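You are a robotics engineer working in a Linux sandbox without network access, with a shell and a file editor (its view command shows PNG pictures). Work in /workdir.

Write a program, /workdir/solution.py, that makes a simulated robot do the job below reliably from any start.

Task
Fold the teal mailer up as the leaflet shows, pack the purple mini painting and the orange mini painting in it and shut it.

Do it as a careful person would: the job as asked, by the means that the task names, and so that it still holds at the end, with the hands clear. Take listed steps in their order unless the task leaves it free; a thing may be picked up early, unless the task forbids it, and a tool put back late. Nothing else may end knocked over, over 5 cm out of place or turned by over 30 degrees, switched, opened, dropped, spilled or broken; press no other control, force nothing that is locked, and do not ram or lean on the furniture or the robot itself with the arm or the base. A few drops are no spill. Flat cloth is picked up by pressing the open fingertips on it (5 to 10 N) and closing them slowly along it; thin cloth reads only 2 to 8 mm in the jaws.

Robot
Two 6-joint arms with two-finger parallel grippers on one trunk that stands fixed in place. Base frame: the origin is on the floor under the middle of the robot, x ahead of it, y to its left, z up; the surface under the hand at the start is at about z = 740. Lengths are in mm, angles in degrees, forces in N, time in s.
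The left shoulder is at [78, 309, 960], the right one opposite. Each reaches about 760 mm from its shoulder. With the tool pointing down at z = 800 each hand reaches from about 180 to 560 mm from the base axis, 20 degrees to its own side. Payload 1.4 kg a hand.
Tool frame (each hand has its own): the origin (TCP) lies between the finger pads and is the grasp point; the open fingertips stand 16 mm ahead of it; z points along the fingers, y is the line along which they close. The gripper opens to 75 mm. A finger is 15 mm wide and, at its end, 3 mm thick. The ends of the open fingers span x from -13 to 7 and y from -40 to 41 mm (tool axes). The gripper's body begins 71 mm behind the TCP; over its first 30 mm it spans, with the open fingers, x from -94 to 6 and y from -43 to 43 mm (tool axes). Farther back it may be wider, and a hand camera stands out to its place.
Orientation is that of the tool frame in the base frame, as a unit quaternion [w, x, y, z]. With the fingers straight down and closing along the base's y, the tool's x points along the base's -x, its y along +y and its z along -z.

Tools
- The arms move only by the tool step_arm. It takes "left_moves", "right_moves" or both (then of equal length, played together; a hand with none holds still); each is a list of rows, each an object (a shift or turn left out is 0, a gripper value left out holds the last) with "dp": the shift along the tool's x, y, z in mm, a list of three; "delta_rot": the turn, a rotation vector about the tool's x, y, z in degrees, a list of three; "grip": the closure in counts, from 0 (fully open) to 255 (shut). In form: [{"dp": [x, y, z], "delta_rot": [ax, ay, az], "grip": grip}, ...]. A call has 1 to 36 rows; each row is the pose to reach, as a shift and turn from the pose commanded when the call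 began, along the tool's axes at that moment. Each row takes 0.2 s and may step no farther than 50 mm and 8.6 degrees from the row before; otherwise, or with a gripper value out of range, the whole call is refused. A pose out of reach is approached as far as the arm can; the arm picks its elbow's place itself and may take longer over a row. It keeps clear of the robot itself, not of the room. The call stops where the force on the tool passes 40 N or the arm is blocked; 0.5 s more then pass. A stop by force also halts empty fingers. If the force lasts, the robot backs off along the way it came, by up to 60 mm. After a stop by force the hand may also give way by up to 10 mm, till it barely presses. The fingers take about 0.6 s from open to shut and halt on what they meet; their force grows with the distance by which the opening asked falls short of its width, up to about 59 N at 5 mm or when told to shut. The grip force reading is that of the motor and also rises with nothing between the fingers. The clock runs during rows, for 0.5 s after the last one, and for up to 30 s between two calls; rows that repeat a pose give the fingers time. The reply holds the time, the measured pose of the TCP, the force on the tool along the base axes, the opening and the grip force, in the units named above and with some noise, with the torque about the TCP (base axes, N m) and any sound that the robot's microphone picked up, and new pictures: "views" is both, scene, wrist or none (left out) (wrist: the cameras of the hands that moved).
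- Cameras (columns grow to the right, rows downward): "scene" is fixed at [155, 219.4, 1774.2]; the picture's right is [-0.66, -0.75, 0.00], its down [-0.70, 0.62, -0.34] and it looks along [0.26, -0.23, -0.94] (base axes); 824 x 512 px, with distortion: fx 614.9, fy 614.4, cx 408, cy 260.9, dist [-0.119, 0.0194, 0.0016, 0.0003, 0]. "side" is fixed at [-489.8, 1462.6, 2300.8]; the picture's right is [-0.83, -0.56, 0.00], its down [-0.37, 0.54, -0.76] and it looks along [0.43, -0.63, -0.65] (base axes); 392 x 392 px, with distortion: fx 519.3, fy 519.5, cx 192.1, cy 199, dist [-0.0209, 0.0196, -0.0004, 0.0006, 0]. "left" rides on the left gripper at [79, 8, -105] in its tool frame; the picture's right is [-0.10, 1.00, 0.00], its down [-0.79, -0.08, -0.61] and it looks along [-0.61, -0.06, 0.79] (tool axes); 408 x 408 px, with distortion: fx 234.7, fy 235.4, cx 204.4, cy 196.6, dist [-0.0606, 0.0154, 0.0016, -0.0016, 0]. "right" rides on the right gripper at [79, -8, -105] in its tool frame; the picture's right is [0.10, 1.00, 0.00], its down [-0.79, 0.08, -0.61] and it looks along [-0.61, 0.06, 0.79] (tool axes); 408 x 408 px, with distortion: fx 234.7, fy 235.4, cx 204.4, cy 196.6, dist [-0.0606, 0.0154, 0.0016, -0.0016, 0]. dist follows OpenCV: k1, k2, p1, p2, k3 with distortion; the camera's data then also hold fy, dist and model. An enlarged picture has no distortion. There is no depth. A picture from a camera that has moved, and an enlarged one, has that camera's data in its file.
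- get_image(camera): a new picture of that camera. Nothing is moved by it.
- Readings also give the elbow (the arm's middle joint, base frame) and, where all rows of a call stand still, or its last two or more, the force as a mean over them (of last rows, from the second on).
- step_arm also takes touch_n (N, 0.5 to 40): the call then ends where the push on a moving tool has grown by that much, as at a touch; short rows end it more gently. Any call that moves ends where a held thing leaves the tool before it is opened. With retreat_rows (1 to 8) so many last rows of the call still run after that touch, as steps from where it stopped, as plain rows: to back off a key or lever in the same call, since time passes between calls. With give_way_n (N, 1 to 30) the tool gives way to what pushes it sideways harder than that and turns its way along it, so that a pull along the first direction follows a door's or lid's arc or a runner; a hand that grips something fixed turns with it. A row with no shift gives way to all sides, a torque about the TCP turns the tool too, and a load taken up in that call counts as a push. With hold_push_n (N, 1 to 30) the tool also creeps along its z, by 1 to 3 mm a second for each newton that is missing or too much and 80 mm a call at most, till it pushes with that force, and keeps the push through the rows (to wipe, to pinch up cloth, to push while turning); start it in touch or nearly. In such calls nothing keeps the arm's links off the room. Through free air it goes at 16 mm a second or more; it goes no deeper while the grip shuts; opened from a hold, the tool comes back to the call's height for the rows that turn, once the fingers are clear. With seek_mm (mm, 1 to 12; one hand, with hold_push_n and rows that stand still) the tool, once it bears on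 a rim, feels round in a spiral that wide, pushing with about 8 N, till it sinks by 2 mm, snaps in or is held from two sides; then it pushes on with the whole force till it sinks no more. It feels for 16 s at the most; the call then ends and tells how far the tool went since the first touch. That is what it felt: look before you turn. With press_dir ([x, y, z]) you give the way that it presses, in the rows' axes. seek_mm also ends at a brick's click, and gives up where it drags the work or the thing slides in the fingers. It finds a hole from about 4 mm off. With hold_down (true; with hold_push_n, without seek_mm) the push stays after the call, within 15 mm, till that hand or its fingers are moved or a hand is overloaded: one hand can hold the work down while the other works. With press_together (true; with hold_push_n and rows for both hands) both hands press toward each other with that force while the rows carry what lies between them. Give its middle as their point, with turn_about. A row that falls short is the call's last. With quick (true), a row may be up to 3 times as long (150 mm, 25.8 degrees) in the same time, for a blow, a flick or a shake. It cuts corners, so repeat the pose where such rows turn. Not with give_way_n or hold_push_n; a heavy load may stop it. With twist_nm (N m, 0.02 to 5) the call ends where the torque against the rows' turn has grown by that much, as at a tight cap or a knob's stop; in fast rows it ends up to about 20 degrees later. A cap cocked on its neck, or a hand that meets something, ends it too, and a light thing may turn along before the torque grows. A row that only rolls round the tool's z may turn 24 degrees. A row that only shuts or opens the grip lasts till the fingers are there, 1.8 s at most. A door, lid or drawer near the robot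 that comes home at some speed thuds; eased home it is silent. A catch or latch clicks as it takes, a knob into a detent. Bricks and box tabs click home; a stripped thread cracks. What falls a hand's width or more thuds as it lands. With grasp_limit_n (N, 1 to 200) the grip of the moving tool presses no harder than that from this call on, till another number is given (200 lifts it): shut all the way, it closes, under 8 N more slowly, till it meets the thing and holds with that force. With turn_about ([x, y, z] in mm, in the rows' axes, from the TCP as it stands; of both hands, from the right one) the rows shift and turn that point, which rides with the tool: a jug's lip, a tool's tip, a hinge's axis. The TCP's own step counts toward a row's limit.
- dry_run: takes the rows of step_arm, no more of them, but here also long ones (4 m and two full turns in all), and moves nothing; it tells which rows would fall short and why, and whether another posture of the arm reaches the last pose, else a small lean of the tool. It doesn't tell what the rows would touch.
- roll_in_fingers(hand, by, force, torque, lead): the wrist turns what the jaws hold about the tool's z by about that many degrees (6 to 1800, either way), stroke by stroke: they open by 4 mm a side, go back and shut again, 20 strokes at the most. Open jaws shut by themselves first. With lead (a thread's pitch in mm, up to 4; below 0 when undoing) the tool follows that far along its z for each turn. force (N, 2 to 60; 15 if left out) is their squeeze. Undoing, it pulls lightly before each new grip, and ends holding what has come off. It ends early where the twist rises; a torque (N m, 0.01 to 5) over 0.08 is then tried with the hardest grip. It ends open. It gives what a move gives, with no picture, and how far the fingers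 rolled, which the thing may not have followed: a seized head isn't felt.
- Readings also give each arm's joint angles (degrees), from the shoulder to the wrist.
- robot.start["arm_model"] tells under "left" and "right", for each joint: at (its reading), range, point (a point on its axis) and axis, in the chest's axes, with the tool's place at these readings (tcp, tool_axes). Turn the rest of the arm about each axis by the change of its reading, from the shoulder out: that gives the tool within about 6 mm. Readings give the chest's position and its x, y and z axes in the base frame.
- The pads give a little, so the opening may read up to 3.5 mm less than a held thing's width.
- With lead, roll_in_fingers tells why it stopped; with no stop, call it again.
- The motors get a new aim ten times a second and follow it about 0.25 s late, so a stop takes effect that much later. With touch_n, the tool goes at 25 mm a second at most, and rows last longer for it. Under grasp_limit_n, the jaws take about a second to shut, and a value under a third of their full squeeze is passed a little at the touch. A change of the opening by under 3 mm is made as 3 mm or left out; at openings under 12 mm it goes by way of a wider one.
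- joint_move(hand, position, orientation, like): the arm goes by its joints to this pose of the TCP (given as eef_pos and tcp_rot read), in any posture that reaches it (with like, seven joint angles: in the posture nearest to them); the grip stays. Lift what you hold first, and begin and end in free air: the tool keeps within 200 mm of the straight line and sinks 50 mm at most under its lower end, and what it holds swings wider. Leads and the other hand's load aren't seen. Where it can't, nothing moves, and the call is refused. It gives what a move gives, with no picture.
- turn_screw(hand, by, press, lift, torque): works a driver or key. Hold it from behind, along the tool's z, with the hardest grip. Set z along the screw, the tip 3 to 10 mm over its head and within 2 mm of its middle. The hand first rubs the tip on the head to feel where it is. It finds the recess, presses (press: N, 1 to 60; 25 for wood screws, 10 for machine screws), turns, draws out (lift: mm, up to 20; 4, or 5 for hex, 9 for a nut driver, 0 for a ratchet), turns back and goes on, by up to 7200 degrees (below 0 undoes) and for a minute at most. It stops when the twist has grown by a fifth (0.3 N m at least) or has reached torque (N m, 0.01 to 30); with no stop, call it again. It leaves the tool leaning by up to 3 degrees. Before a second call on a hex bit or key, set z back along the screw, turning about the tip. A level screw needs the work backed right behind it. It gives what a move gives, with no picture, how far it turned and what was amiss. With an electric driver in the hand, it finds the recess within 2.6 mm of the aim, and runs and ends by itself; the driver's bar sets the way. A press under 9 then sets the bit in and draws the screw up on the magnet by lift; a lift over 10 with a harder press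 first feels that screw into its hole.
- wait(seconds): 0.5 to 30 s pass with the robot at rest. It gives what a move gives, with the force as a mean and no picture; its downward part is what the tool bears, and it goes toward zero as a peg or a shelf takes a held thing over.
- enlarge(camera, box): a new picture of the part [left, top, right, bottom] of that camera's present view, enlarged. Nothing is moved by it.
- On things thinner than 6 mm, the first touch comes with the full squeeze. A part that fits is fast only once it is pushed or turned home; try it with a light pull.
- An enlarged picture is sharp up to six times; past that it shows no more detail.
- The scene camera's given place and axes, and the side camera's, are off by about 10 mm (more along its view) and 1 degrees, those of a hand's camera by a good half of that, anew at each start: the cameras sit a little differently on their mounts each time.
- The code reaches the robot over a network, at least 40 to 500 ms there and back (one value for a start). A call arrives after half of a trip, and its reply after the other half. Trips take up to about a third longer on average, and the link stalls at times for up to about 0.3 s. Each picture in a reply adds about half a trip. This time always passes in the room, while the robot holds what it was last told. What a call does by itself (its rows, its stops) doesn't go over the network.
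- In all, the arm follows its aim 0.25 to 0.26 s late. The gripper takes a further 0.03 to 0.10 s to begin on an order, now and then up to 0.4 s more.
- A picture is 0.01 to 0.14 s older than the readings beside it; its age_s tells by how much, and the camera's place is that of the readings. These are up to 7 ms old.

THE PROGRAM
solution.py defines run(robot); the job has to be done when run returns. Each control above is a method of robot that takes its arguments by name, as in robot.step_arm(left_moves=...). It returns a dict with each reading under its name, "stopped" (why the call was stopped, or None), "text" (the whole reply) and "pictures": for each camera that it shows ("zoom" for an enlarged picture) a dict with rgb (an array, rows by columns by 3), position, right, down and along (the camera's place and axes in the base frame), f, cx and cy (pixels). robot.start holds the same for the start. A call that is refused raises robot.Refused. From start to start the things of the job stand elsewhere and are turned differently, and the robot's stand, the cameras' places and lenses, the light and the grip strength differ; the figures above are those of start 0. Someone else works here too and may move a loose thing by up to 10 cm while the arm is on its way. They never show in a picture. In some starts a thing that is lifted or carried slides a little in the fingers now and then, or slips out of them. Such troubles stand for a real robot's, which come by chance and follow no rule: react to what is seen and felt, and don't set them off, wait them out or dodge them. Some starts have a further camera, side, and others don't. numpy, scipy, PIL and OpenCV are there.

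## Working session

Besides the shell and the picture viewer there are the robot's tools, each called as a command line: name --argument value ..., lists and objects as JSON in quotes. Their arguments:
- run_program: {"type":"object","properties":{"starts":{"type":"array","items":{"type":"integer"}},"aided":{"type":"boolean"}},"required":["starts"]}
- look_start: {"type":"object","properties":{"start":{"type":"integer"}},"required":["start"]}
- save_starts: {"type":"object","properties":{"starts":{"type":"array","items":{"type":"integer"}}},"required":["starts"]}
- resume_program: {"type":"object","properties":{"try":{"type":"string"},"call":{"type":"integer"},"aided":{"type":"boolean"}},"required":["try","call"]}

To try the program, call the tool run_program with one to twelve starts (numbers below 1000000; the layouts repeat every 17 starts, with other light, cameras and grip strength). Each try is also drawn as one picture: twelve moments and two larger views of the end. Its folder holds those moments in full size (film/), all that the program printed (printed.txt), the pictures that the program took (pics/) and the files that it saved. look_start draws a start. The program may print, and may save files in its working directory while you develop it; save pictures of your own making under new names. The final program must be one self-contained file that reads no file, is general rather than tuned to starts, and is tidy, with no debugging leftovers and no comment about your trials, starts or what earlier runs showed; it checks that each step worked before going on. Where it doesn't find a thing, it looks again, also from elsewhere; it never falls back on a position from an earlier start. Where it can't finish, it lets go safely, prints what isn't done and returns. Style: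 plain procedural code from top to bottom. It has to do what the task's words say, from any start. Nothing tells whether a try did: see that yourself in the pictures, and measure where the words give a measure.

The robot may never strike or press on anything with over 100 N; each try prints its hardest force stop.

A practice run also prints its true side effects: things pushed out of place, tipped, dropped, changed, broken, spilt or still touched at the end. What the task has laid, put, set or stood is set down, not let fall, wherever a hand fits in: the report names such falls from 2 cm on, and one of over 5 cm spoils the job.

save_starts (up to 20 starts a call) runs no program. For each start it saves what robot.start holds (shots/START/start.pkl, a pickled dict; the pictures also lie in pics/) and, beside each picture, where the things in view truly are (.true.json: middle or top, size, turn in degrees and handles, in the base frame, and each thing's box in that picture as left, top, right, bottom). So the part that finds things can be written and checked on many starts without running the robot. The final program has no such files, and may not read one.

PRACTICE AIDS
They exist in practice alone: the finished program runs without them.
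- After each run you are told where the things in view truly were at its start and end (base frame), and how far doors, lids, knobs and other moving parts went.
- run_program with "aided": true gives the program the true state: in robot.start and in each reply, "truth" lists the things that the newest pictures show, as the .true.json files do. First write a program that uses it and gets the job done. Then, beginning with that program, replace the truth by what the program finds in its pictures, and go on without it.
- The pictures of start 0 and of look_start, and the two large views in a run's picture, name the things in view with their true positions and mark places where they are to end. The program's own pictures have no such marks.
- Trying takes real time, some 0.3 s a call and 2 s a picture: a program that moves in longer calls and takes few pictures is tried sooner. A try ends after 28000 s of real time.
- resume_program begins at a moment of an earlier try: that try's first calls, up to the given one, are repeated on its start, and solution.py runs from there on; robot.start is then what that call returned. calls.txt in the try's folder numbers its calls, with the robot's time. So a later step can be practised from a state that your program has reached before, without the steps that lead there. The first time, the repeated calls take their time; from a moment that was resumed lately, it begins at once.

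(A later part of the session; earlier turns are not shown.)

```bash
cd /workdir/dev; ls; wc -l src/*; cat src/10_head.py src/20_arm.py
```

```text
b.sh
cal.py
cal11.pkl
cal2.py
cal3.py
cal8.pkl
chk.py
clr.py
d1.py
d2.py
d3.py
d4.py
d5.py
d6.py
dp.py
e1.py
e10.py
e2.py
e3.py
e4.py
e5.py
e6.py
e7.py
e8.py
e9.py
fake.py
fk.py
g1.py
g2.py
g3.py
g4.py
hand.py
hook.py
kin.py
lib0.py
log0.pkl
mk.py
mont.py
o1.py
o2.py
o3.py
o4.py
o5.py
o5b.py
o6.py
o7.py
o8.py
o9.py
opt.py
plot.py
pnp.pkl
pnp.py
rect.py
res.py
src
stiff.py
stiff2.py
sub.py
t1.py
t2.py
t_loop.py
top.py
wd.py
x1.py
x2.py
x3.py
   74 src/10_head.py
  315 src/20_arm.py
   91 src/30_model.py
  328 src/40_vision.py
  161 src/50_handle.py
  439 src/60_fold.py
   29 src/70_lid.py
   30 src/90_main.py
 1467 total
"""Fold the teal mailer, pack the two mini paintings and shut it.

Lengths are in mm, angles in degrees, forces in N. The mailer's frame has its
origin on the table under the middle of the base panel, X to the right wall,
Y to the lid and Z up.
"""
import itertools
import re

import cv2
import numpy as np
from scipy.optimize import least_squares
from scipy.spatial import cKDTree
from scipy.spatial.distance import cdist
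from scipy.spatial.transform import Rotation

S = {}  # what is known about the arms and the things, filled in by run()
SIDE = {"left": 1, "right": -1}
OTHER = {"left": "right", "right": "left"}
TABLE = 740.0


class Trouble(Exception):
    """A step could not be done or did not have its effect."""


# ---------------------------------------------------------------- geometry

def vec(*values):
    return np.array(values, float)


UP = vec(0, 0, 1)


def unit(v):
    return np.asarray(v, float) / np.linalg.norm(v)


def sin(degrees):
    return np.sin(np.radians(degrees))


def cos(degrees):
    return np.cos(np.radians(degrees))


def wrap(degrees):
    return (degrees + 180) % 360 - 180


def rot(vector):
    """Rotation matrix of a rotation vector in degrees."""
    return cv2.Rodrigues(np.radians(np.asarray(vector, float)))[0]


def rotvec(matrix):
    return np.degrees(Rotation.from_matrix(matrix).as_rotvec())


def tool_axes(z, y):
    """Orientation with the fingers along z that closes as nearly along y as it can."""
    z = unit(z)
    y = unit(y - z * (z @ y))
    return np.column_stack([np.cross(y, z), y, z])


def leaning(toward, degrees):
    """Direction of the fingers when the wrist leans that far toward a level direction."""
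    return -UP * cos(degrees) - unit(toward) * sin(degrees)


DOWN = tool_axes(-UP, vec(0, 1, 0))

# ---------------------------------------------------------------- the arms

WRIST_TO_TCP = vec(44.05, 0, 166.25)
FLANGE = vec([0, 0, 1], [0, 1, 0], [-1, 0, 0])
TIP = vec(2, 0, 16)  # end of the shut fingers, in the tool frame
STIFFNESS = np.radians([80, 80, 80, 10, 10, 10])  # N m for each degree of lag
FRICTION = vec(.25, .85, .58, .52, .57, .38)  # lag at which a joint starts to move
FLEX = vec(.04, .04, .04, .4, .4, .4)  # degrees for each N m, unseen by the motors
PLAY = vec(.19, .05, .04, .07, .06, .06)
SHUT, OPEN = 0.0, 75.0
GRIP = 20
FINGER_BALLS = vec((2, 1, 12, 6), (-5, 3, -2, 12), (-5, 5, -20, 13), (-28, 5, -22, 13), (-5, 10, -42, 14),
                   (-32, 10, -42, 15), (-58, 10, -45, 15), (-84, 10, -54, 14))
BODY_BALLS = vec(*[(x, y, -70, 19) for x in (-82, -57, -31, -6) for y in (-29, 0, 29)],
                 *[(-44, 0, z, 33) for z in (-105, -135, -165)], *[(x, 0, -119, 12) for x in (5, 28, 50)], (85, 0, -118, 26))


def arm_pose(hand, q):
    """TCP, orientation, and the joints' axes and places for six joint angles."""
    swing = rot([0, 0, q[0]])
    base = vec(60, 300 * SIDE[hand], 960)
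    upper, fore, link = (swing @ rot([0, a, 0]) for a in np.cumsum(q[1:4]))
    shoulder = base + swing @ vec(20, 0, 0)
    elbow = shoulder + upper @ vec(0, 0, 264)
    pitch = elbow + fore @ vec(245, 0, 60)
    wrist = pitch + link @ vec(74.05, 0, 0)
    yawed = link @ rot([0, 0, q[4]])
    axes = yawed @ rot([q[5], 0, 0]) @ FLANGE
    joints = vec(UP, swing[:, 1], swing[:, 1], swing[:, 1], link[:, 2], yawed[:, 0])
    return wrist + axes @ WRIST_TO_TCP, axes, joints, vec(base, shoulder, elbow, pitch, wrist, wrist)


def arm_joints(hand, tcp, axes):
    """Joint angles for a pose, and how many degrees they stay within their ranges."""
    wrist = tcp - axes @ WRIST_TO_TCP - vec(60, 300 * SIDE[hand], 960)
    swing = np.arctan2(wrist[1], wrist[0])
    m = rot([0, 0, -np.degrees(swing)]) @ axes @ FLANGE.T
    pitch = np.arctan2(-m[2, 0], m[0, 0])
    r = np.hypot(*wrist[:2]) - 20 - 74.05 * np.cos(pitch)
    z = wrist[2] + 74.05 * np.sin(pitch)
    upper, fore = 264.0, np.hypot(245, 60)
    spare = upper + fore - np.hypot(r, z)
    d = min(np.hypot(r, z), upper + fore - .01)
    shoulder = np.arctan2(r, z) - np.arccos((upper ** 2 + d * d - fore ** 2) / (2 * upper * d))
    elbow = np.pi - np.arccos((upper ** 2 + fore ** 2 - d * d) / (2 * upper * fore)) - np.arctan2(245, 60)
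    q = np.degrees([swing, shoulder, elbow, pitch - shoulder - elbow,
                    np.arcsin(np.clip(m[1, 0], -1, 1)), np.arctan2(-m[1, 2], m[1, 1])])
    return q, min(88 - abs(q[3]), 88 - abs(q[4]), 118 - abs(q[5]), 85 - q[2], q[2] + 70, spare - 2)


def weight_torque(hand, q):
    _, axes, joints, at = arm_pose(hand, q)
    masses = [(1.4, (at[1] + at[2]) / 2, 2), (1.0, (at[2] + at[3]) / 2, 3), (.45, (at[3] + at[4]) / 2, 4),
              (.4, at[4] + axes @ vec(0, 0, 25), 5), (.7, at[4] + axes @ vec(2, 0, 85), 6)]
    torque = np.zeros(6)
    for kg, centre, carried_by in masses:
        lever = (centre - at[:carried_by]) / 1000
        torque[:carried_by] += (joints[:carried_by] * np.cross(lever, -9.81 * kg * UP)).sum(1)
    return torque


def lever_arms(hand, q, tip):
    """Joint torques (rows) for unit forces (columns) at a point of the tool."""
    tcp, axes, joints, at = arm_pose(hand, q)
    return np.cross(joints, tcp + axes @ tip - at) / 1000


def give(hand, q, lead, load):
    """How far the links stand from the motors' readings, apart from the zero offsets."""
    return FLEX * (weight_torque(hand, q) - load) - PLAY * lead / FRICTION


def read_pose(hand):
    reply = S["reply"]
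    w, x, y, z = reply[hand + "_tcp_rot"]
    return vec(*reply[hand + "_eef_pos"]), Rotation.from_quat([x, y, z, w]).as_matrix()


def read_joints(hand):
    """The links' angles as well as they are known, without the zero offsets."""
    arm = S[hand]
    q = arm_joints(hand, *read_pose(hand))[0]
    return q + give(hand, q, arm["lead"], lever_arms(hand, q, arm["tip"]) @ arm["push"])


def true_pose(hand):
    return arm_pose(hand, read_joints(hand) + S[hand]["zero"])[:2]


def true_tip(hand):
    tcp, axes = true_pose(hand)
    return tcp + axes @ S[hand]["tip"]


def opening(hand):
    return S["reply"][hand + "_opening"]


def take_over(hand):
    """Start planning afresh from where the arm stands."""
    arm = S[hand]
    arm.update(command=read_pose(hand), lead=np.zeros(6), trim=np.zeros(6), push=np.zeros(3))
    arm["pose"] = true_pose(hand)


def way(point, axes, width=None, push=(0, 0, 0), tip=TIP):
    """A waypoint: where a point of the tool is to be, and the force that it is to exert."""
    return dict(point=vec(*point), axes=axes, width=width, push=vec(*push), tip=tip)


def raised(waypoint, height):
    """The waypoint higher up, without its push."""
    return dict(waypoint, point=waypoint["point"] + height * UP, push=np.zeros(3))


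def beam_gap(hand, q, width):
    """How far the hand and its wrist stay from the beam that carries the arms."""
    tcp, axes, _, joints = arm_pose(hand, q)
    jaw = 22 + width / 2
    parts = vec((85, 0, -118), (-44, 0, -100), (-80, -30, -70), (-80, 30, -70), (0, jaw, -50), (0, -jaw, -50))
    beyond = np.vstack([joints[3:5], tcp + parts @ axes.T])[:, ::2] - (159, 852)
    distance = np.linalg.norm(np.maximum(beyond, 0), axis=1) + np.minimum(beyond.max(1), 0)
    return (distance - (49, 38, 23, 37, 30, 30, 24, 24)).min()


def margin(hand, waypoint):
    """About how many degrees the command for a waypoint stays within what the arm may do."""
    q, spare = arm_joints(hand, waypoint["point"] - waypoint["axes"] @ waypoint["tip"], waypoint["axes"])
    if spare < 0:
        return spare
    q = q - S[hand]["zero"] + lever_arms(hand, q, waypoint["tip"]) @ waypoint["push"] * (1 / STIFFNESS + FLEX)
    width = OPEN if waypoint["width"] is None else waypoint["width"]
    return min(arm_joints(hand, *arm_pose(hand, q)[:2])[1], beam_gap(hand, q, width) / 3)


def motor_aim(hand, tcp, axes, push, tip):
    """Joint command that gets the tool to a true pose against friction, flex and a load."""
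    arm = S[hand]
    q = arm_joints(hand, tcp, axes)[0]
    arm["lead"] = np.clip(arm["lead"] + 6 * (q - arm_joints(hand, *arm["pose"])[0]), -FRICTION, FRICTION)
    arm.update(pose=(tcp, axes), push=push, tip=tip)
    load = lever_arms(hand, q, tip) @ push
    return q - arm["zero"] - give(hand, q, arm["lead"], load) + arm["lead"] + arm["trim"] + load / STIFFNESS


def send(rows, **options):
    """Play lists of (joint command, opening), one for each hand that moves.

    Card that comes away from a finger pad ends a call early; the rest is then played on.
    """
    done, total = 0, len(next(iter(rows.values())))
    for _ in range(total // 30 + 8):
        steps = {}
        for hand, own in rows.items():
            start, start_axes = S[hand]["command"]
            poses = [arm_pose(hand, q)[:2] for q, _ in own[done:done + 33]]
            steps[hand] = vec(*[np.r_[start_axes.T @ (tcp - start), rotvec(start_axes.T @ axes)] for tcp, axes in poses])
            S[hand]["command"] = poses[-1]
        extra = int(max(max(np.linalg.norm(own[0, :3]) / 48, np.linalg.norm(own[0, 3:]) / 8.4) for own in steps.values()))
        moves = {}
        for hand, own in steps.items():
            eased = [own[0] * (k + 1) / (extra + 1) for k in range(extra)] + list(own)
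            moves[hand + "_moves"] = [dict(dp=step[:3].tolist(), delta_rot=step[3:].tolist()) for step in eased]
            for row, (_, width) in zip(moves[hand + "_moves"][extra:], rows[hand][done:]):
                if width is not None:
                    row["grip"] = int(np.clip(round(255 * (1 - width / OPEN)), 0, 255))
        reply = S["reply"] = S["robot"].step_arm(**moves, **options)
        S["clicks"] += "".join(re.findall("heard:.*", reply["text"])).count("click")
        if reply["stopped"] and "left the tool" in reply["text"]:
            done = min(total - 1, done + max(0, int(re.search(r"in row (\d+)", reply["text"])[1]) - 1 - extra))
            for hand in rows:
                S[hand]["command"] = read_pose(hand)
        elif reply["stopped"] or "out of reach" in reply["text"]:
            raise Trouble("a move was cut short: %s" % (reply["stopped"] or "out of reach"))
        else:
            done += 33
            if done >= total:
                return
    raise Trouble("a move was cut short again and again")


def move(paths, step=22, turn=5, dwell=0, **options):
    """Take each hand in paths along straight lines through its waypoints, all in step."""
    for hand, path in paths.items():
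        if min(arm_joints(hand, w["point"] - w["axes"] @ w["tip"], w["axes"])[1] for w in path) < 0:
            raise Trouble("the %s arm can't reach a waypoint" % hand)
    rows = {hand: [] for hand in paths}
    for index in range(max(map(len, paths.values()))):
        legs, count = {}, 1
        for hand, path in paths.items():
            goal = path[min(index, len(path) - 1)]
            tcp, axes = S[hand]["pose"]
            point, push = tcp + axes @ goal["tip"], S[hand]["push"]
            shift, twist, more = goal["point"] - point, rotvec(axes.T @ goal["axes"]), goal["push"] - push
            legs[hand] = point, axes, push, shift, twist, more, goal
            count = max(count, np.linalg.norm(shift) / step, np.linalg.norm(twist) / turn, np.linalg.norm(more) / 1.5)
        for part in np.linspace(0, 1, int(np.ceil(count)) + 1)[1:]:
            for hand, (point, axes, push, shift, twist, more, goal) in legs.items():
                now = axes @ rot(twist * part)
                q = motor_aim(hand, point + shift * part - now @ goal["tip"], now, push + more * part, goal["tip"])
                rows[hand].append((q, goal["width"]))
    send({hand: own + own[-1:] * dwell for hand, own in rows.items()}, **options)


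def settle(*hands):
    """Nudge free hands the rest of the way that joint friction kept them from."""
    for _ in range(3):
        rows = {}
        for hand in hands:
            arm = S[hand]
            tcp, axes = arm["pose"]
            if np.linalg.norm(true_tip(hand) - tcp - axes @ arm["tip"]) < .9:
                continue
            error = arm_joints(hand, tcp, axes)[0] - read_joints(hand) - arm["zero"]
            lag = error + arm["lead"] + arm["trim"]
            sign = np.sign(error)
            lead = np.where(abs(error) > .07, sign * np.maximum(sign * lag, .75 * FRICTION), lag - error)
            arm["lead"] = np.clip(lead, -FRICTION, FRICTION)
            arm["trim"] = np.clip(lead - arm["lead"], -FRICTION, FRICTION)
            rows[hand] = [(motor_aim(hand, tcp, axes, arm["push"], arm["tip"]), None)]
        if not rows:
            return
        send(rows)


def here(hand, shift=(0, 0, 0), width=None, push=(0, 0, 0)):
    """The hand's present waypoint, shifted."""
    tcp, axes = S[hand]["pose"]
    tip = S[hand]["tip"]
    return way(tcp + axes @ tip + shift, axes, width, push, tip)


def eased(hand):
    """A waypoint where the hand has truly got to, with no push."""
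    return dict(here(hand), point=true_tip(hand))


def catch_up(points, share=(1, 1, 1), most=25):
    """Aim farther and farther beyond given points, till fingertips that are held back get there."""
    for _ in range(4):
        lags = {hand: (point - true_tip(hand)) * share for hand, point in points.items()}
        if max(map(np.linalg.norm, lags.values())) < 1.5:
            return
        paths = {hand: [here(hand, .8 * lag, push=S[hand]["push"])] for hand, lag in lags.items()}
        if max(np.linalg.norm(paths[hand][0]["point"] - point) for hand, point in points.items()) > most:
            return
        move(paths, step=4)


def swing_path(hand, start, goal):
    """Waypoints from start to goal by way of the joints, so that no joint passes its end, without dipping."""
    first, last = (arm_joints(hand, w["point"] - w["axes"] @ w["tip"], w["axes"])[0] for w in (start, goal))
    height = (start["point"] + start["axes"] @ (goal["tip"] - start["tip"]))[2]
    path = []
    for part in np.linspace(0, 1, 3 + int(np.abs(last - first).max() / 8))[1:]:
        tcp, axes = arm_pose(hand, first + (last - first) * part)[:2]
        point = tcp + axes @ goal["tip"]
        point[2] = max(point[2], min(TABLE + 200, height + (goal["point"][2] - height) * part))
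        path.append(dict(goal, point=point, axes=axes))
    return path


def hand_balls(hand, waypoint, width):
    """Centres and radii of balls that cover a hand and its forearm."""
    tcp = waypoint["point"] - waypoint["axes"] @ waypoint["tip"]
    _, _, spindles, joints = arm_pose(hand, arm_joints(hand, tcp, waypoint["axes"])[0])
    balls = np.vstack([(FINGER_BALLS + (0, width / 2, 0, 0)) * (1, side, 1, 1) for side in (1, -1)] + [BODY_BALLS])
    links = np.vstack([np.linspace(joints[4], joints[3], 3), np.linspace(joints[3], joints[2], 8), joints[4] + 64 * spindles[4]])
    return np.vstack([tcp + balls[:, :3] @ waypoint["axes"].T, links]), np.r_[balls[:, 3], np.full(len(links), 44)]


def route(hand, goal):
    """The shortest of a few ways to a goal that keeps clear of the mailer, the table and the other arm."""
    card = cKDTree(mailer_points())
    others, sizes = hand_balls(OTHER[hand], here(OTHER[hand]), opening(OTHER[hand]))
    widths = {opening(hand), opening(hand) if goal["width"] is None else goal["width"]}

    def room(waypoint):
        gaps = [5 * margin(hand, waypoint) + 10]
        for centres, radii in (hand_balls(hand, waypoint, width) for width in widths):
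            gaps += [(card.query(centres)[0] - radii).min(), (centres[:, 2] - radii).min() - TABLE,
                     (cdist(centres, others) - 1.6 * (sizes + radii[:, None])).min()]
        return min(gaps)

    def detours(end):
        """Straight ways out from one end, with their lengths and what room they lack."""
        needed = min(room(end) - 1, 15)
        shifts = [vec(-back, out * SIDE[hand], up) for up in (0, 40, 90, 140) for out in (0, 70, 140) for back in (0, 60)]
        for shift in shifts + [-distance * end["axes"][:, 2] for distance in (50, 100)]:
            steps = [dict(end, point=end["point"] + shift * part) for part in (.25, .5, .75, 1)]
            yield np.linalg.norm(shift), max(0, needed - min(map(room, steps))), steps[-1]

    start, best = here(hand), (np.inf, [])
    direct = swing_path(hand, start, goal)
    if min(map(room, direct)) >= min(room(start) - 1, room(goal) - 1, 15):
        return direct
    pairs = itertools.product(detours(start), detours(goal))
    for (_, lack, out), (_, more, back) in sorted(pairs, key=lambda p: p[0][0] + p[1][0] + 50 * (p[0][1] + p[1][1]))[:200]:
        swing = swing_path(hand, out, back)
        lack = max(lack, more, 15 - min(map(room, [out] + swing)))
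        best = min(best, (lack, [out] + swing + [goal]), key=lambda option: option[0])
        if lack <= 0:
            break
    return best[1]


def travel(goals):
    """Take hands through free air to their goals."""
    move({hand: route(hand, goal) for hand, goal in goals.items()}, step=36, turn=7, grasp_limit_n=200)


def park(*hands):
    travel({hand: way((290, 260 * SIDE[hand], 960), rot(-25 * SIDE[hand] * UP) @ rot([0, -5, 0]) @ DOWN, OPEN) for hand in hands})
```

```bash
cd /workdir/dev; cat src/30_model.py src/40_vision.py
```

```text
# ---------------------------------------------------------------- the mailer's shape

def mirrored(half):
    """Outline from its right half."""
    return half + [(-x, y) for x, y in half[::-1] if x]


def make_panels():
    """For each panel: its parent, a point of its crease, the way it extends, and its flat outline."""
    panels = {
        "base": (None, (0, 0), (0, 0), mirrored([(88.2, -56.5), (88.2, 56.5)])),
        "front": ("base", (0, -56.5), (0, -1), mirrored(
            [(0, -108.5), (5.5, -109.9), (9.5, -113.9), (10.9, -119.3), (85.8, -119.3), (85.8, -56.5)])),
        "back": ("base", (0, 56.5), (0, 1), mirrored([(85.8, 56.5), (85.8, 119.4)])),
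        "lid": ("back", (0, 119.4), (0, 1), mirrored([(77.8, 119.4), (77.8, 228.6)])),
        "flap": ("lid", (0, 228.6), (0, 1), mirrored(
            [(72.5, 228.6), (72.5, 262), (70.8, 270.6), (66, 278), (58.9, 282.7), (50.2, 284.3)])),
    }
    ear = [(85, 59.8), (133.6, 59.8), (137.6, 63.8), (137.6, 101.4), (112.3, 115.4), (85, 117.2)]
    for hand in SIDE:
        s = -SIDE[hand]
        sided = {
            "front ear": ("front", 85, [(x, -y) for x, y in ear]),
            "back ear": ("back", 85, ear),
            "outer": ("base", 88.2, [(88.2, -57.9), (151.7, -57.9), (151.7, 57.9), (88.2, 57.9)]),
            "top": (hand + " outer", 151.2, [(151.7, -53.7), (158, -53.7), (158, 53.7), (151.7, 53.7)]),
            "inner": (hand + " top", 158, [(158, -53.7), (219.4, -50.8), (219.4, -40), (222.5, -38.3), (222.5, -20.3),
                                           (219.4, -18.5), (219.4, 18.5), (222.5, 20.3), (222.5, 38.3), (219.4, 40),
                                           (219.4, 50.8), (158, 53.7)]),
            "wing": ("lid", 77.3, [(77.8, 122.1), (85.9, 123.3), (95, 126.9), (104.1, 133.5), (113, 142.1),
                                   (122, 153.7), (130.9, 167.4), (130.9, 202.5), (77.8, 221.2)]),
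        }
        for name, (parent, crease, outline) in sided.items():
            panels[hand + " " + name] = (parent, (s * crease, 0), (s, 0), [(s * x, y) for x, y in outline])
    return panels


PANELS = make_panels()
HALF = 1.5  # half the card's thickness


def edge_samples(outline):
    """Points along an outline in the card's middle plane, and their outward normals."""
    corners = vec(*outline)
    following = np.roll(corners, -1, 0)
    sense = np.sign((corners[:, 0] * following[:, 1] - corners[:, 1] * following[:, 0]).sum())
    points, normals = [], []
    for a, b in zip(corners, following):
        length = np.linalg.norm(b - a)
        for along in np.linspace(2, length - 2, int(length / 4)) if length > 6 else []:
            points.append([*(a + (b - a) * along / length), HALF])
            normals.append(sense * vec(b[1] - a[1], a[0] - b[0], 0) / length)
    return vec(*points), vec(*normals)


EDGES = {name: edge_samples(panel[3]) for name, panel in PANELS.items()}


def panel_frames(place, folds):
    """Rotation and shift that take each panel from the flat blank to where it stands."""
    frames = {}
    for name, (parent, crease, outward, _) in PANELS.items():
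        if parent is None:
            frames[name] = rot([0, 0, place[2]]), vec(place[0], place[1], TABLE)
            continue
        turn = rot(np.cross(vec(*outward, 0), UP) * folds.get(name, 0))
        pivot = vec(*crease, HALF)
        axes, shift = frames[parent]
        frames[name] = axes @ turn, shift + axes @ (pivot - turn @ pivot)
    return frames


def mailer_points():
    """Points all over the panels as they are known to stand."""
    clouds = [np.zeros((1, 3))]
    for name, (axes, shift) in panel_frames(S["place"], S["folds"]).items() if S["folds"] else ():
        rim = EDGES[name][0]
        clouds += [(rim + (rim.mean(0) - rim) * part) @ axes.T + shift for part in (0, .25, .5, .75)]
    return np.vstack(clouds)


def at(x, y, z):
    """A point of the mailer's frame in the base frame."""
    return vec(S["place"][0], S["place"][1], TABLE) + along(x, y, z)


def along(x, y, z):
    """A direction of the mailer's frame in the base frame."""
    return rot([0, 0, S["place"][2]]) @ vec(x, y, z)


# ---------------------------------------------------------------- seeing

def camera_of(picture):
    u, _, v = np.linalg.svd(np.column_stack([picture["right"], picture["down"], picture["along"]]))
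    return dict(position=vec(*picture["position"]), axes=u @ v, rgb=picture["rgb"].astype(np.float32),
                focal=vec(picture["f"], picture.get("fy", picture["f"])), centre=vec(picture["cx"], picture["cy"]),
                dist=picture.get("dist", [0] * 5))


def shifted(camera, change):
    """The camera turned about and shifted along its own axes."""
    return dict(camera, axes=camera["axes"] @ rot(change[:3]), position=camera["position"] + camera["axes"] @ change[3:])


def mounted(camera, hand, zero, mount):
    """A hand's camera where it truly is, given the joints' zero offsets and the mount's error."""
    tcp, axes = arm_pose(hand, camera["joints"] + zero)[:2]
    position, turn = camera["in_tool"]
    return shifted(dict(camera, position=tcp + axes @ position, axes=axes @ turn), mount)


def photo(name):
    """A new picture with the best known place of its camera."""
    camera = camera_of(S["robot"].get_image(camera=name)["pictures"][name])
    if name == "scene":
        return shifted(camera, S["scene error"])
    tcp, axes = read_pose(name)
    camera.update(joints=read_joints(name), in_tool=(axes.T @ (camera["position"] - tcp), axes.T @ camera["axes"]))
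    return mounted(camera, name, S[name]["zero"], S[name]["mount"])


def project(camera, points):
    """Pixels of points; those behind or far beside the camera land well outside the picture."""
    local = (points - camera["position"]) @ camera["axes"]
    depth = np.maximum(local[..., 2], 5)
    x, y = local[..., 0] / depth, local[..., 1] / depth
    k1, k2, p1, p2 = camera["dist"][:4]
    r2 = np.minimum(x * x + y * y, 2)
    scale, xy = 1 + k1 * r2 + k2 * r2 * r2, np.clip(x * y, -1, 1)
    bent = np.stack([x * scale + 2 * p1 * xy + p2 * (r2 + 2 * np.minimum(x * x, 2)),
                     y * scale + 2 * p2 * xy + p1 * (r2 + 2 * np.minimum(y * y, 2))], -1)
    return camera["centre"] + camera["focal"] * bent


def sample(image, pixels):
    pixels = pixels.astype(np.float32)
    return cv2.remap(image, pixels[..., 0], pixels[..., 1], cv2.INTER_LINEAR)


def tealness(rgb):
    return (rgb[..., 1] - rgb[..., 0]) / (rgb[..., 1] + rgb[..., 0] + 20)


def table_grid(centre, reach, cell, height=0):
    """Points of a level plane as a picture whose rows go along x and whose columns go along y."""
    steps = np.arange(-reach, reach + 1, cell)
    x, y = np.meshgrid(centre[0] + steps, centre[1] + steps, indexing="ij")
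    return np.stack([x, y, np.full(x.shape, TABLE + height)], -1)


def silhouette(camera, frames):
    mask = np.zeros(camera["rgb"].shape[:2], np.uint8)
    for name, (axes, shift) in frames.items():
        corners = vec(*PANELS[name][3])
        steps = np.linspace(corners, np.roll(corners, -1, 0), 4, endpoint=False, axis=1).reshape(-1, 2)
        for z in (0, 2 * HALF):
            pixels = project(camera, np.c_[steps, np.full(len(steps), z)] @ axes.T + shift)
            cv2.fillPoly(mask, [np.round(pixels * 8).astype(np.int32)], 255, shift=3)
    return mask


def search_mailer(camera, place, folds, reach, turns):
    """The place within reach of a guess, and among the given turns, where the mailer's shape fits best."""
    cell, size = 5, 300
    rgb = sample(camera["rgb"], project(camera, table_grid(place, size + reach, cell, 3)))
    seen = np.where(tealness(rgb) > .12, 1, np.where(rgb[..., 0] > 80, -1, 0)).astype(np.float32)
    above = dict(camera, rgb=np.zeros((400, 400)), axes=DOWN, focal=vec(1, 1) * .5 * (camera["position"][2] - TABLE),
                 centre=vec(200, 200) + .5 * (place[:2] - camera["position"][:2]) * (1, -1), dist=[0] * 5)
    pixels = project(above, table_grid(place, size, cell, 3))
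    best = -np.inf, place
    for turn in turns:
        shape = sample(silhouette(above, panel_frames(place + (0, 0, turn), folds)), pixels) / np.float32(255)
        score = cv2.matchTemplate(seen, 1.5 * shape - .5 * cv2.dilate(shape, np.ones((9, 9))), cv2.TM_CCORR)
        i, j = np.unravel_index(score.argmax(), score.shape)
        best = max(best, (score[i, j] / shape.sum(), place + (i * cell - reach, j * cell - reach, turn)),
                   key=lambda pair: pair[0])
    return best


def match_outline(camera, place, folds, reach):
    """Find the mailer's rim against its background within reach pixels of where the model has it."""
    frames = panel_frames(place, folds)
    mask = silhouette(camera, frames)
    offsets = np.arange(-reach - 6, reach + 6.1, .5)
    matches, expected = {}, 0
    for name, (axes, shift) in frames.items():
        points, normals = EDGES[name]

        def pixels_of(flat):
            return project(camera, flat @ axes.T + shift)

        middle = pixels_of(points)
        across = (pixels_of(points + np.cross(UP, normals)) - middle)[:, ::-1] * (1, -1)
        across /= np.linalg.norm(across, axis=1)[:, None] + 1e-9
        across *= np.sign(((pixels_of(points + normals) - middle) * across).sum(1))[:, None]
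        points = points + np.sign(((pixels_of(points + UP) - middle) * across).sum(1))[:, None] * HALF * UP
        pixels = pixels_of(points)
        rim = (sample(mask, (pixels + 2 * across)[None])[0] < 60) & (sample(mask, (pixels - 2 * across)[None])[0] > 200)
        if not rim.any():
            continue
        points, pixels, across = points[rim], pixels[rim], across[rim]
        rgb = sample(camera["rgb"], pixels[:, None] + across[:, None] * offsets[None, :, None])
        teal, red = tealness(rgb), rgb[..., 0]
        plausible = (np.maximum(teal[:, :-24], teal[:, 6:-18]) > .12) & (teal[:, 18:-6] < .02) & (red[:, 18:-6] > 70)
        rise = red[:, 14:-10] - red[:, 10:-14]
        peak = np.clip(np.where(plausible, rise, 0).argmax(1), 1, rise.shape[1] - 2)
        row = np.arange(len(peak))
        before, top, after = (rise[row, peak + k] for k in (-1, 0, 1))
        found = offsets[12 + peak] + np.clip(.25 * (before - after) / np.minimum(before - 2 * top + after, -1e-3), -.3, .3)
        good = plausible[row, peak] & (top > 15)
        expected += len(points)
        if good.any():
            matches[name] = points[good], (pixels + across * found[:, None])[good], across[good]
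    return matches, expected


def misfit(camera, place, folds, matches):
    """Distance in pixels of each matched rim point from the model."""
    frames = panel_frames(place, folds)
    points = np.vstack([m[0] @ frames[name][0].T + frames[name][1] for name, m in matches.items()])
    found, across = (np.vstack([m[k] for m in matches.values()]) for k in (1, 2))
    return ((project(camera, points) - found) * across).sum(1)


def fit_outline(model, values, weights, reaches=(24, 14, 8, 4, 3)):
    """Adjust values till model(values) = (camera, place, folds) fits the picture.

    Returns the values, the matches, and the number and share of rim points that agree.
    """
    prior = vec(*values)
    for reach in reaches:
        matches, expected = match_outline(*model(values), reach)
        if sum(len(m[0]) for m in matches.values()) < 15:
            return prior, {}, 0, 0
        values = least_squares(lambda v: np.r_[misfit(*model(v), matches), (v - prior) * weights], values,
                               loss="cauchy", f_scale=reach / 5, x_scale=1.0, max_nfev=12).x
    agree = (abs(misfit(*model(values), matches)) < 1).sum()
    return values, matches, agree, agree / expected


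def fit_camera(camera, place):
    """Where a camera stands, judged by the flat blank at a given place."""
    rough = search_mailer(camera, place, {}, 60, range(-12, 13, 4))[1]
    turn = rot([0, 0, place[2] - rough[2]])
    camera = dict(camera, axes=turn @ camera["axes"],
                  position=turn @ (camera["position"] - vec(*rough[:2], 0)) + vec(*place[:2], 0))
    change, matches, agree, share = fit_outline(lambda v: (shifted(camera, v), place, {}), np.zeros(6), .02)
    return shifted(camera, change), matches, agree, share


def calibration_views(hand, count):
    """Safe poses, as unlike as can be, from which the hand's camera sees the blank."""
    random = np.random.default_rng(0)
    views = []
    for _ in range(2500):
        point = vec(random.uniform(300, 480), SIDE[hand] * random.uniform(-60, 260), TABLE + random.uniform(70, 150))
        side = random.uniform(0, 360)
        axes = rot(vec(cos(side), sin(side), 0) * random.uniform(0, 50)) @ rot(UP * random.uniform(-90, 90)) @ DOWN
        lens, sight, wrist = point + axes @ vec(77, 0, -121), axes @ vec(-.61, 0, .79), point + axes @ vec(-46, 0, -182)
        if sight[2] > -.55 or lens[2] < TABLE + 140 or min(lens[0], wrist[0] - 40) < 220 or wrist[1] < -300:
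            continue
        q, spare = arm_joints(hand, point - axes @ TIP, axes)
        off = np.linalg.norm(lens + sight * (TABLE - lens[2]) / sight[2] - at(0, 40, 0))
        if spare > 12:
            views.append((off, q, way(point, axes, OPEN)))
    views = sorted(views, key=lambda view: view[0])
    views = views[:max(3 * count, sum(view[0] < 110 for view in views))]
    chosen = views[:1]
    while len(chosen) < count:
        chosen.append(max(views, key=lambda view: min(np.linalg.norm((view[1] - c[1]) * (2, 1, 1, 1, 1.5, .7)) for c in chosen)))
    return [view[2] for view in sorted(chosen, key=lambda view: view[1][5])]


def calibrate():
    """Find the joints' zero offsets and the cameras' mounts from pictures of the flat blank.

    Returns the pictures, or none if they don't agree, as when the blank was moved meanwhile.
    """
    shots = []
    for hand in SIDE:
        for view in calibration_views(hand, 9):
            travel({hand: view})
            camera = photo(hand)
            _, matches, agree, share = fit_camera(camera, S["place"])
            if agree > 100 and share > .45:
                shots.append((hand, camera, matches))
        park(hand)
    if min(sum(shot[0] == hand for shot in shots) for hand in SIDE) < 5:
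        return []

    def errors(v):
        own = {"left": v[:12], "right": v[12:24]}
        return np.concatenate([misfit(mounted(camera, hand, own[hand][:6], own[hand][6:]), S["place"] + v[24:], {}, matches)
                               for hand, camera, matches in shots])

    weights = np.r_[np.tile([10, 10, 10, 2, 2, 2, 10, 10, 10, 1, 1, 1], 2), 0, 0, 0]
    v = least_squares(lambda v: np.r_[errors(v), v * weights], np.zeros(27), loss="soft_l1", f_scale=3, max_nfev=20).x
    if np.percentile(abs(errors(v)), 90) > 1.5:
        return []
    S["left"].update(zero=v[:6], mount=v[6:12])
    S["right"].update(zero=v[12:18], mount=v[18:24])
    S["place"] = S["place"] + v[24:]
    for hand in SIDE:
        S[hand]["pose"] = true_pose(hand)
    return [mounted(camera, hand, S[hand]["zero"], S[hand]["mount"]) for hand, camera, _ in shots]


def overviews():
    """Pictures from all three cameras, with the hands parked."""
    park("left", "right")
    return [photo(name) for name in ("left", "right", "scene")]


def find_blank():
    """Find the flat blank anywhere on the table."""
    for _ in range(3):
        found = [(*search_mailer(camera, vec(380, 100, 0), {}, 300, range(-180, 180, 6)), camera) for camera in overviews()]
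        score, S["place"], _ = max(found, key=lambda entry: entry[0])
        if score > .5:
            return
        travel({hand: way((330, 160 * SIDE[hand], 960), DOWN, OPEN) for hand in SIDE})
    raise Trouble("the flat mailer was not found")


def measure_table(cameras):
    """The table's near edge, its right edge, and how far ahead it is free."""
    cell = 5
    grid = table_grid((450, -50), 600, cell)
    xs, ys = grid[:, 0, 0], grid[0, :, 1]
    blank = np.zeros(grid.shape[:2], np.uint8)
    for name, (axes, shift) in panel_frames(S["place"], {}).items():
        corners = np.pad(vec(*PANELS[name][3]), ((0, 0), (0, 1))) @ axes.T + shift
        cv2.fillPoly(blank, [np.int32((corners[:, 1::-1] - (ys[0], xs[0])) / cell)], 1)
    beside = cv2.dilate(blank, np.ones((13, 13))) > cv2.dilate(blank, np.ones((7, 7)))
    free = blank > 0
    for camera in cameras:
        rgb = sample(camera["rgb"], project(camera, grid))
        tint = np.log((rgb[..., ::2] + 5) / (rgb[..., 1:2] + 5))
        lit = (rgb[..., 0] > 80) & (tint[..., 1] < -.1) & (tint[..., 0] > -.05)
        if (lit & beside).sum() > 50:
            free |= lit & (np.linalg.norm(tint - np.median(tint[lit & beside], 0), axis=-1) < .09)
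    free = cv2.morphologyEx(free.astype(np.uint8), cv2.MORPH_CLOSE, np.ones((5, 5)))
    free = cv2.morphologyEx(free, cv2.MORPH_OPEN, np.ones((5, 5))) > 0
    middle = free[:, (ys > -130) & (ys < 190)]
    near = xs[np.argmax(middle.mean(1) > .3)]
    far = xs[np.argmax(((middle.mean(1) < .75) & (xs > 560)) | (xs > 850))]
    right = ys[np.argmax(free[(xs > near + 60) & (xs < 560)].mean(0) > .25)]
    S["table"] = dict(near=near, far=far, right=right)


def fit_mailer(camera, loose):
    """Fit the mailer's place and the loose folds to a picture; True if that explains it."""
    def model(v):
        return camera, v[:3], dict(S["folds"], **dict(zip(loose, v[3:])))

    start = np.r_[S["place"], [S["folds"].get(name, 0) for name in loose]]
    values, _, agree, share = fit_outline(model, start, np.r_[.1, .1, .2, np.full(len(loose), .05)])
    if agree < 40 or share < .3:
        return False
    _, S["place"], S["folds"] = model(values)
    return True


def locate(hand, loose=()):
    """Bring the mailer's place up to date from a hand's camera, looking from elsewhere if need be."""
    camera = photo(hand)
    if fit_mailer(camera, loose):
        return
    last = S["place"]
    for camera in [camera, photo("scene")]:
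        S["place"] = search_mailer(camera, last, S["folds"], 120, range(-40, 41, 5))[1]
        if fit_mailer(camera, loose):
            return
    S["place"] = last
    raise Trouble("the mailer was not found")


# ---------------------------------------------------------------- the paintings

PAINTING = vec(102, 51, 18)
CORNERS = vec(*[(x, y, z) for x in (-.5, .5) for y in (-.5, .5) for z in (0, 1)]) * PAINTING


def paint_mask(rgb, colour):
    red, green, blue = np.moveaxis(cv2.GaussianBlur(rgb, (0, 0), .7) + 8, -1, 0)
    if colour == "purple":
        return (blue > 1.13 * green) & (red > .98 * green) & (blue - green > 9)
    return (red > 1.36 * green) & (red > 1.7 * blue) & (red > 70)


def see_painting(camera, colour, height=0):
    """Place (x, y, turn) of a painting that lies at a height, and its misfit in mm; None if not in view."""
    mask = paint_mask(camera["rgb"], colour).astype(np.uint8)
    grid = table_grid((400, -60), 480, 3, height + PAINTING[2] / 2)
    pixels = project(camera, grid)
    flat = cv2.morphologyEx(sample(mask, pixels), cv2.MORPH_CLOSE, np.ones((7, 7)))
    flat[grid[..., 0] < S["table"]["near"] - 60] = 0
    count, labels, stats, _ = cv2.connectedComponentsWithStats(flat)
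    if count < 2 or stats[1:, 4].max() < 200:
        return None
    blob = labels == 1 + stats[1:, 4].argmax()
    (x, y), (first, second), turn = cv2.minAreaRect(grid[blob][:, :2].astype(np.float32))
    region = np.zeros_like(mask)
    cv2.fillConvexPoly(region, cv2.convexHull(np.int32(pixels[cv2.dilate(blob.astype(np.uint8), np.ones((5, 5))) > 0])), 1)
    ways = np.array([(cos(a), sin(a)) for a in range(0, 360, 10)]).T
    extent = (np.argwhere(mask & region)[:, ::-1] @ ways).max(0)
    scale = np.linalg.norm(camera["position"] - (x, y, TABLE)) / camera["focal"][0]

    def errors(v):
        corners = CORNERS @ rot([0, 0, v[2]]).T + (v[0], v[1], TABLE + height)
        return ((project(camera, corners) @ ways).max(0) - extent) * scale

    fit = least_squares(errors, [x, y, turn if first > second else turn + 90], loss="soft_l1", f_scale=1.5)
    return fit.x, np.sqrt(np.mean(errors(fit.x) ** 2))
```

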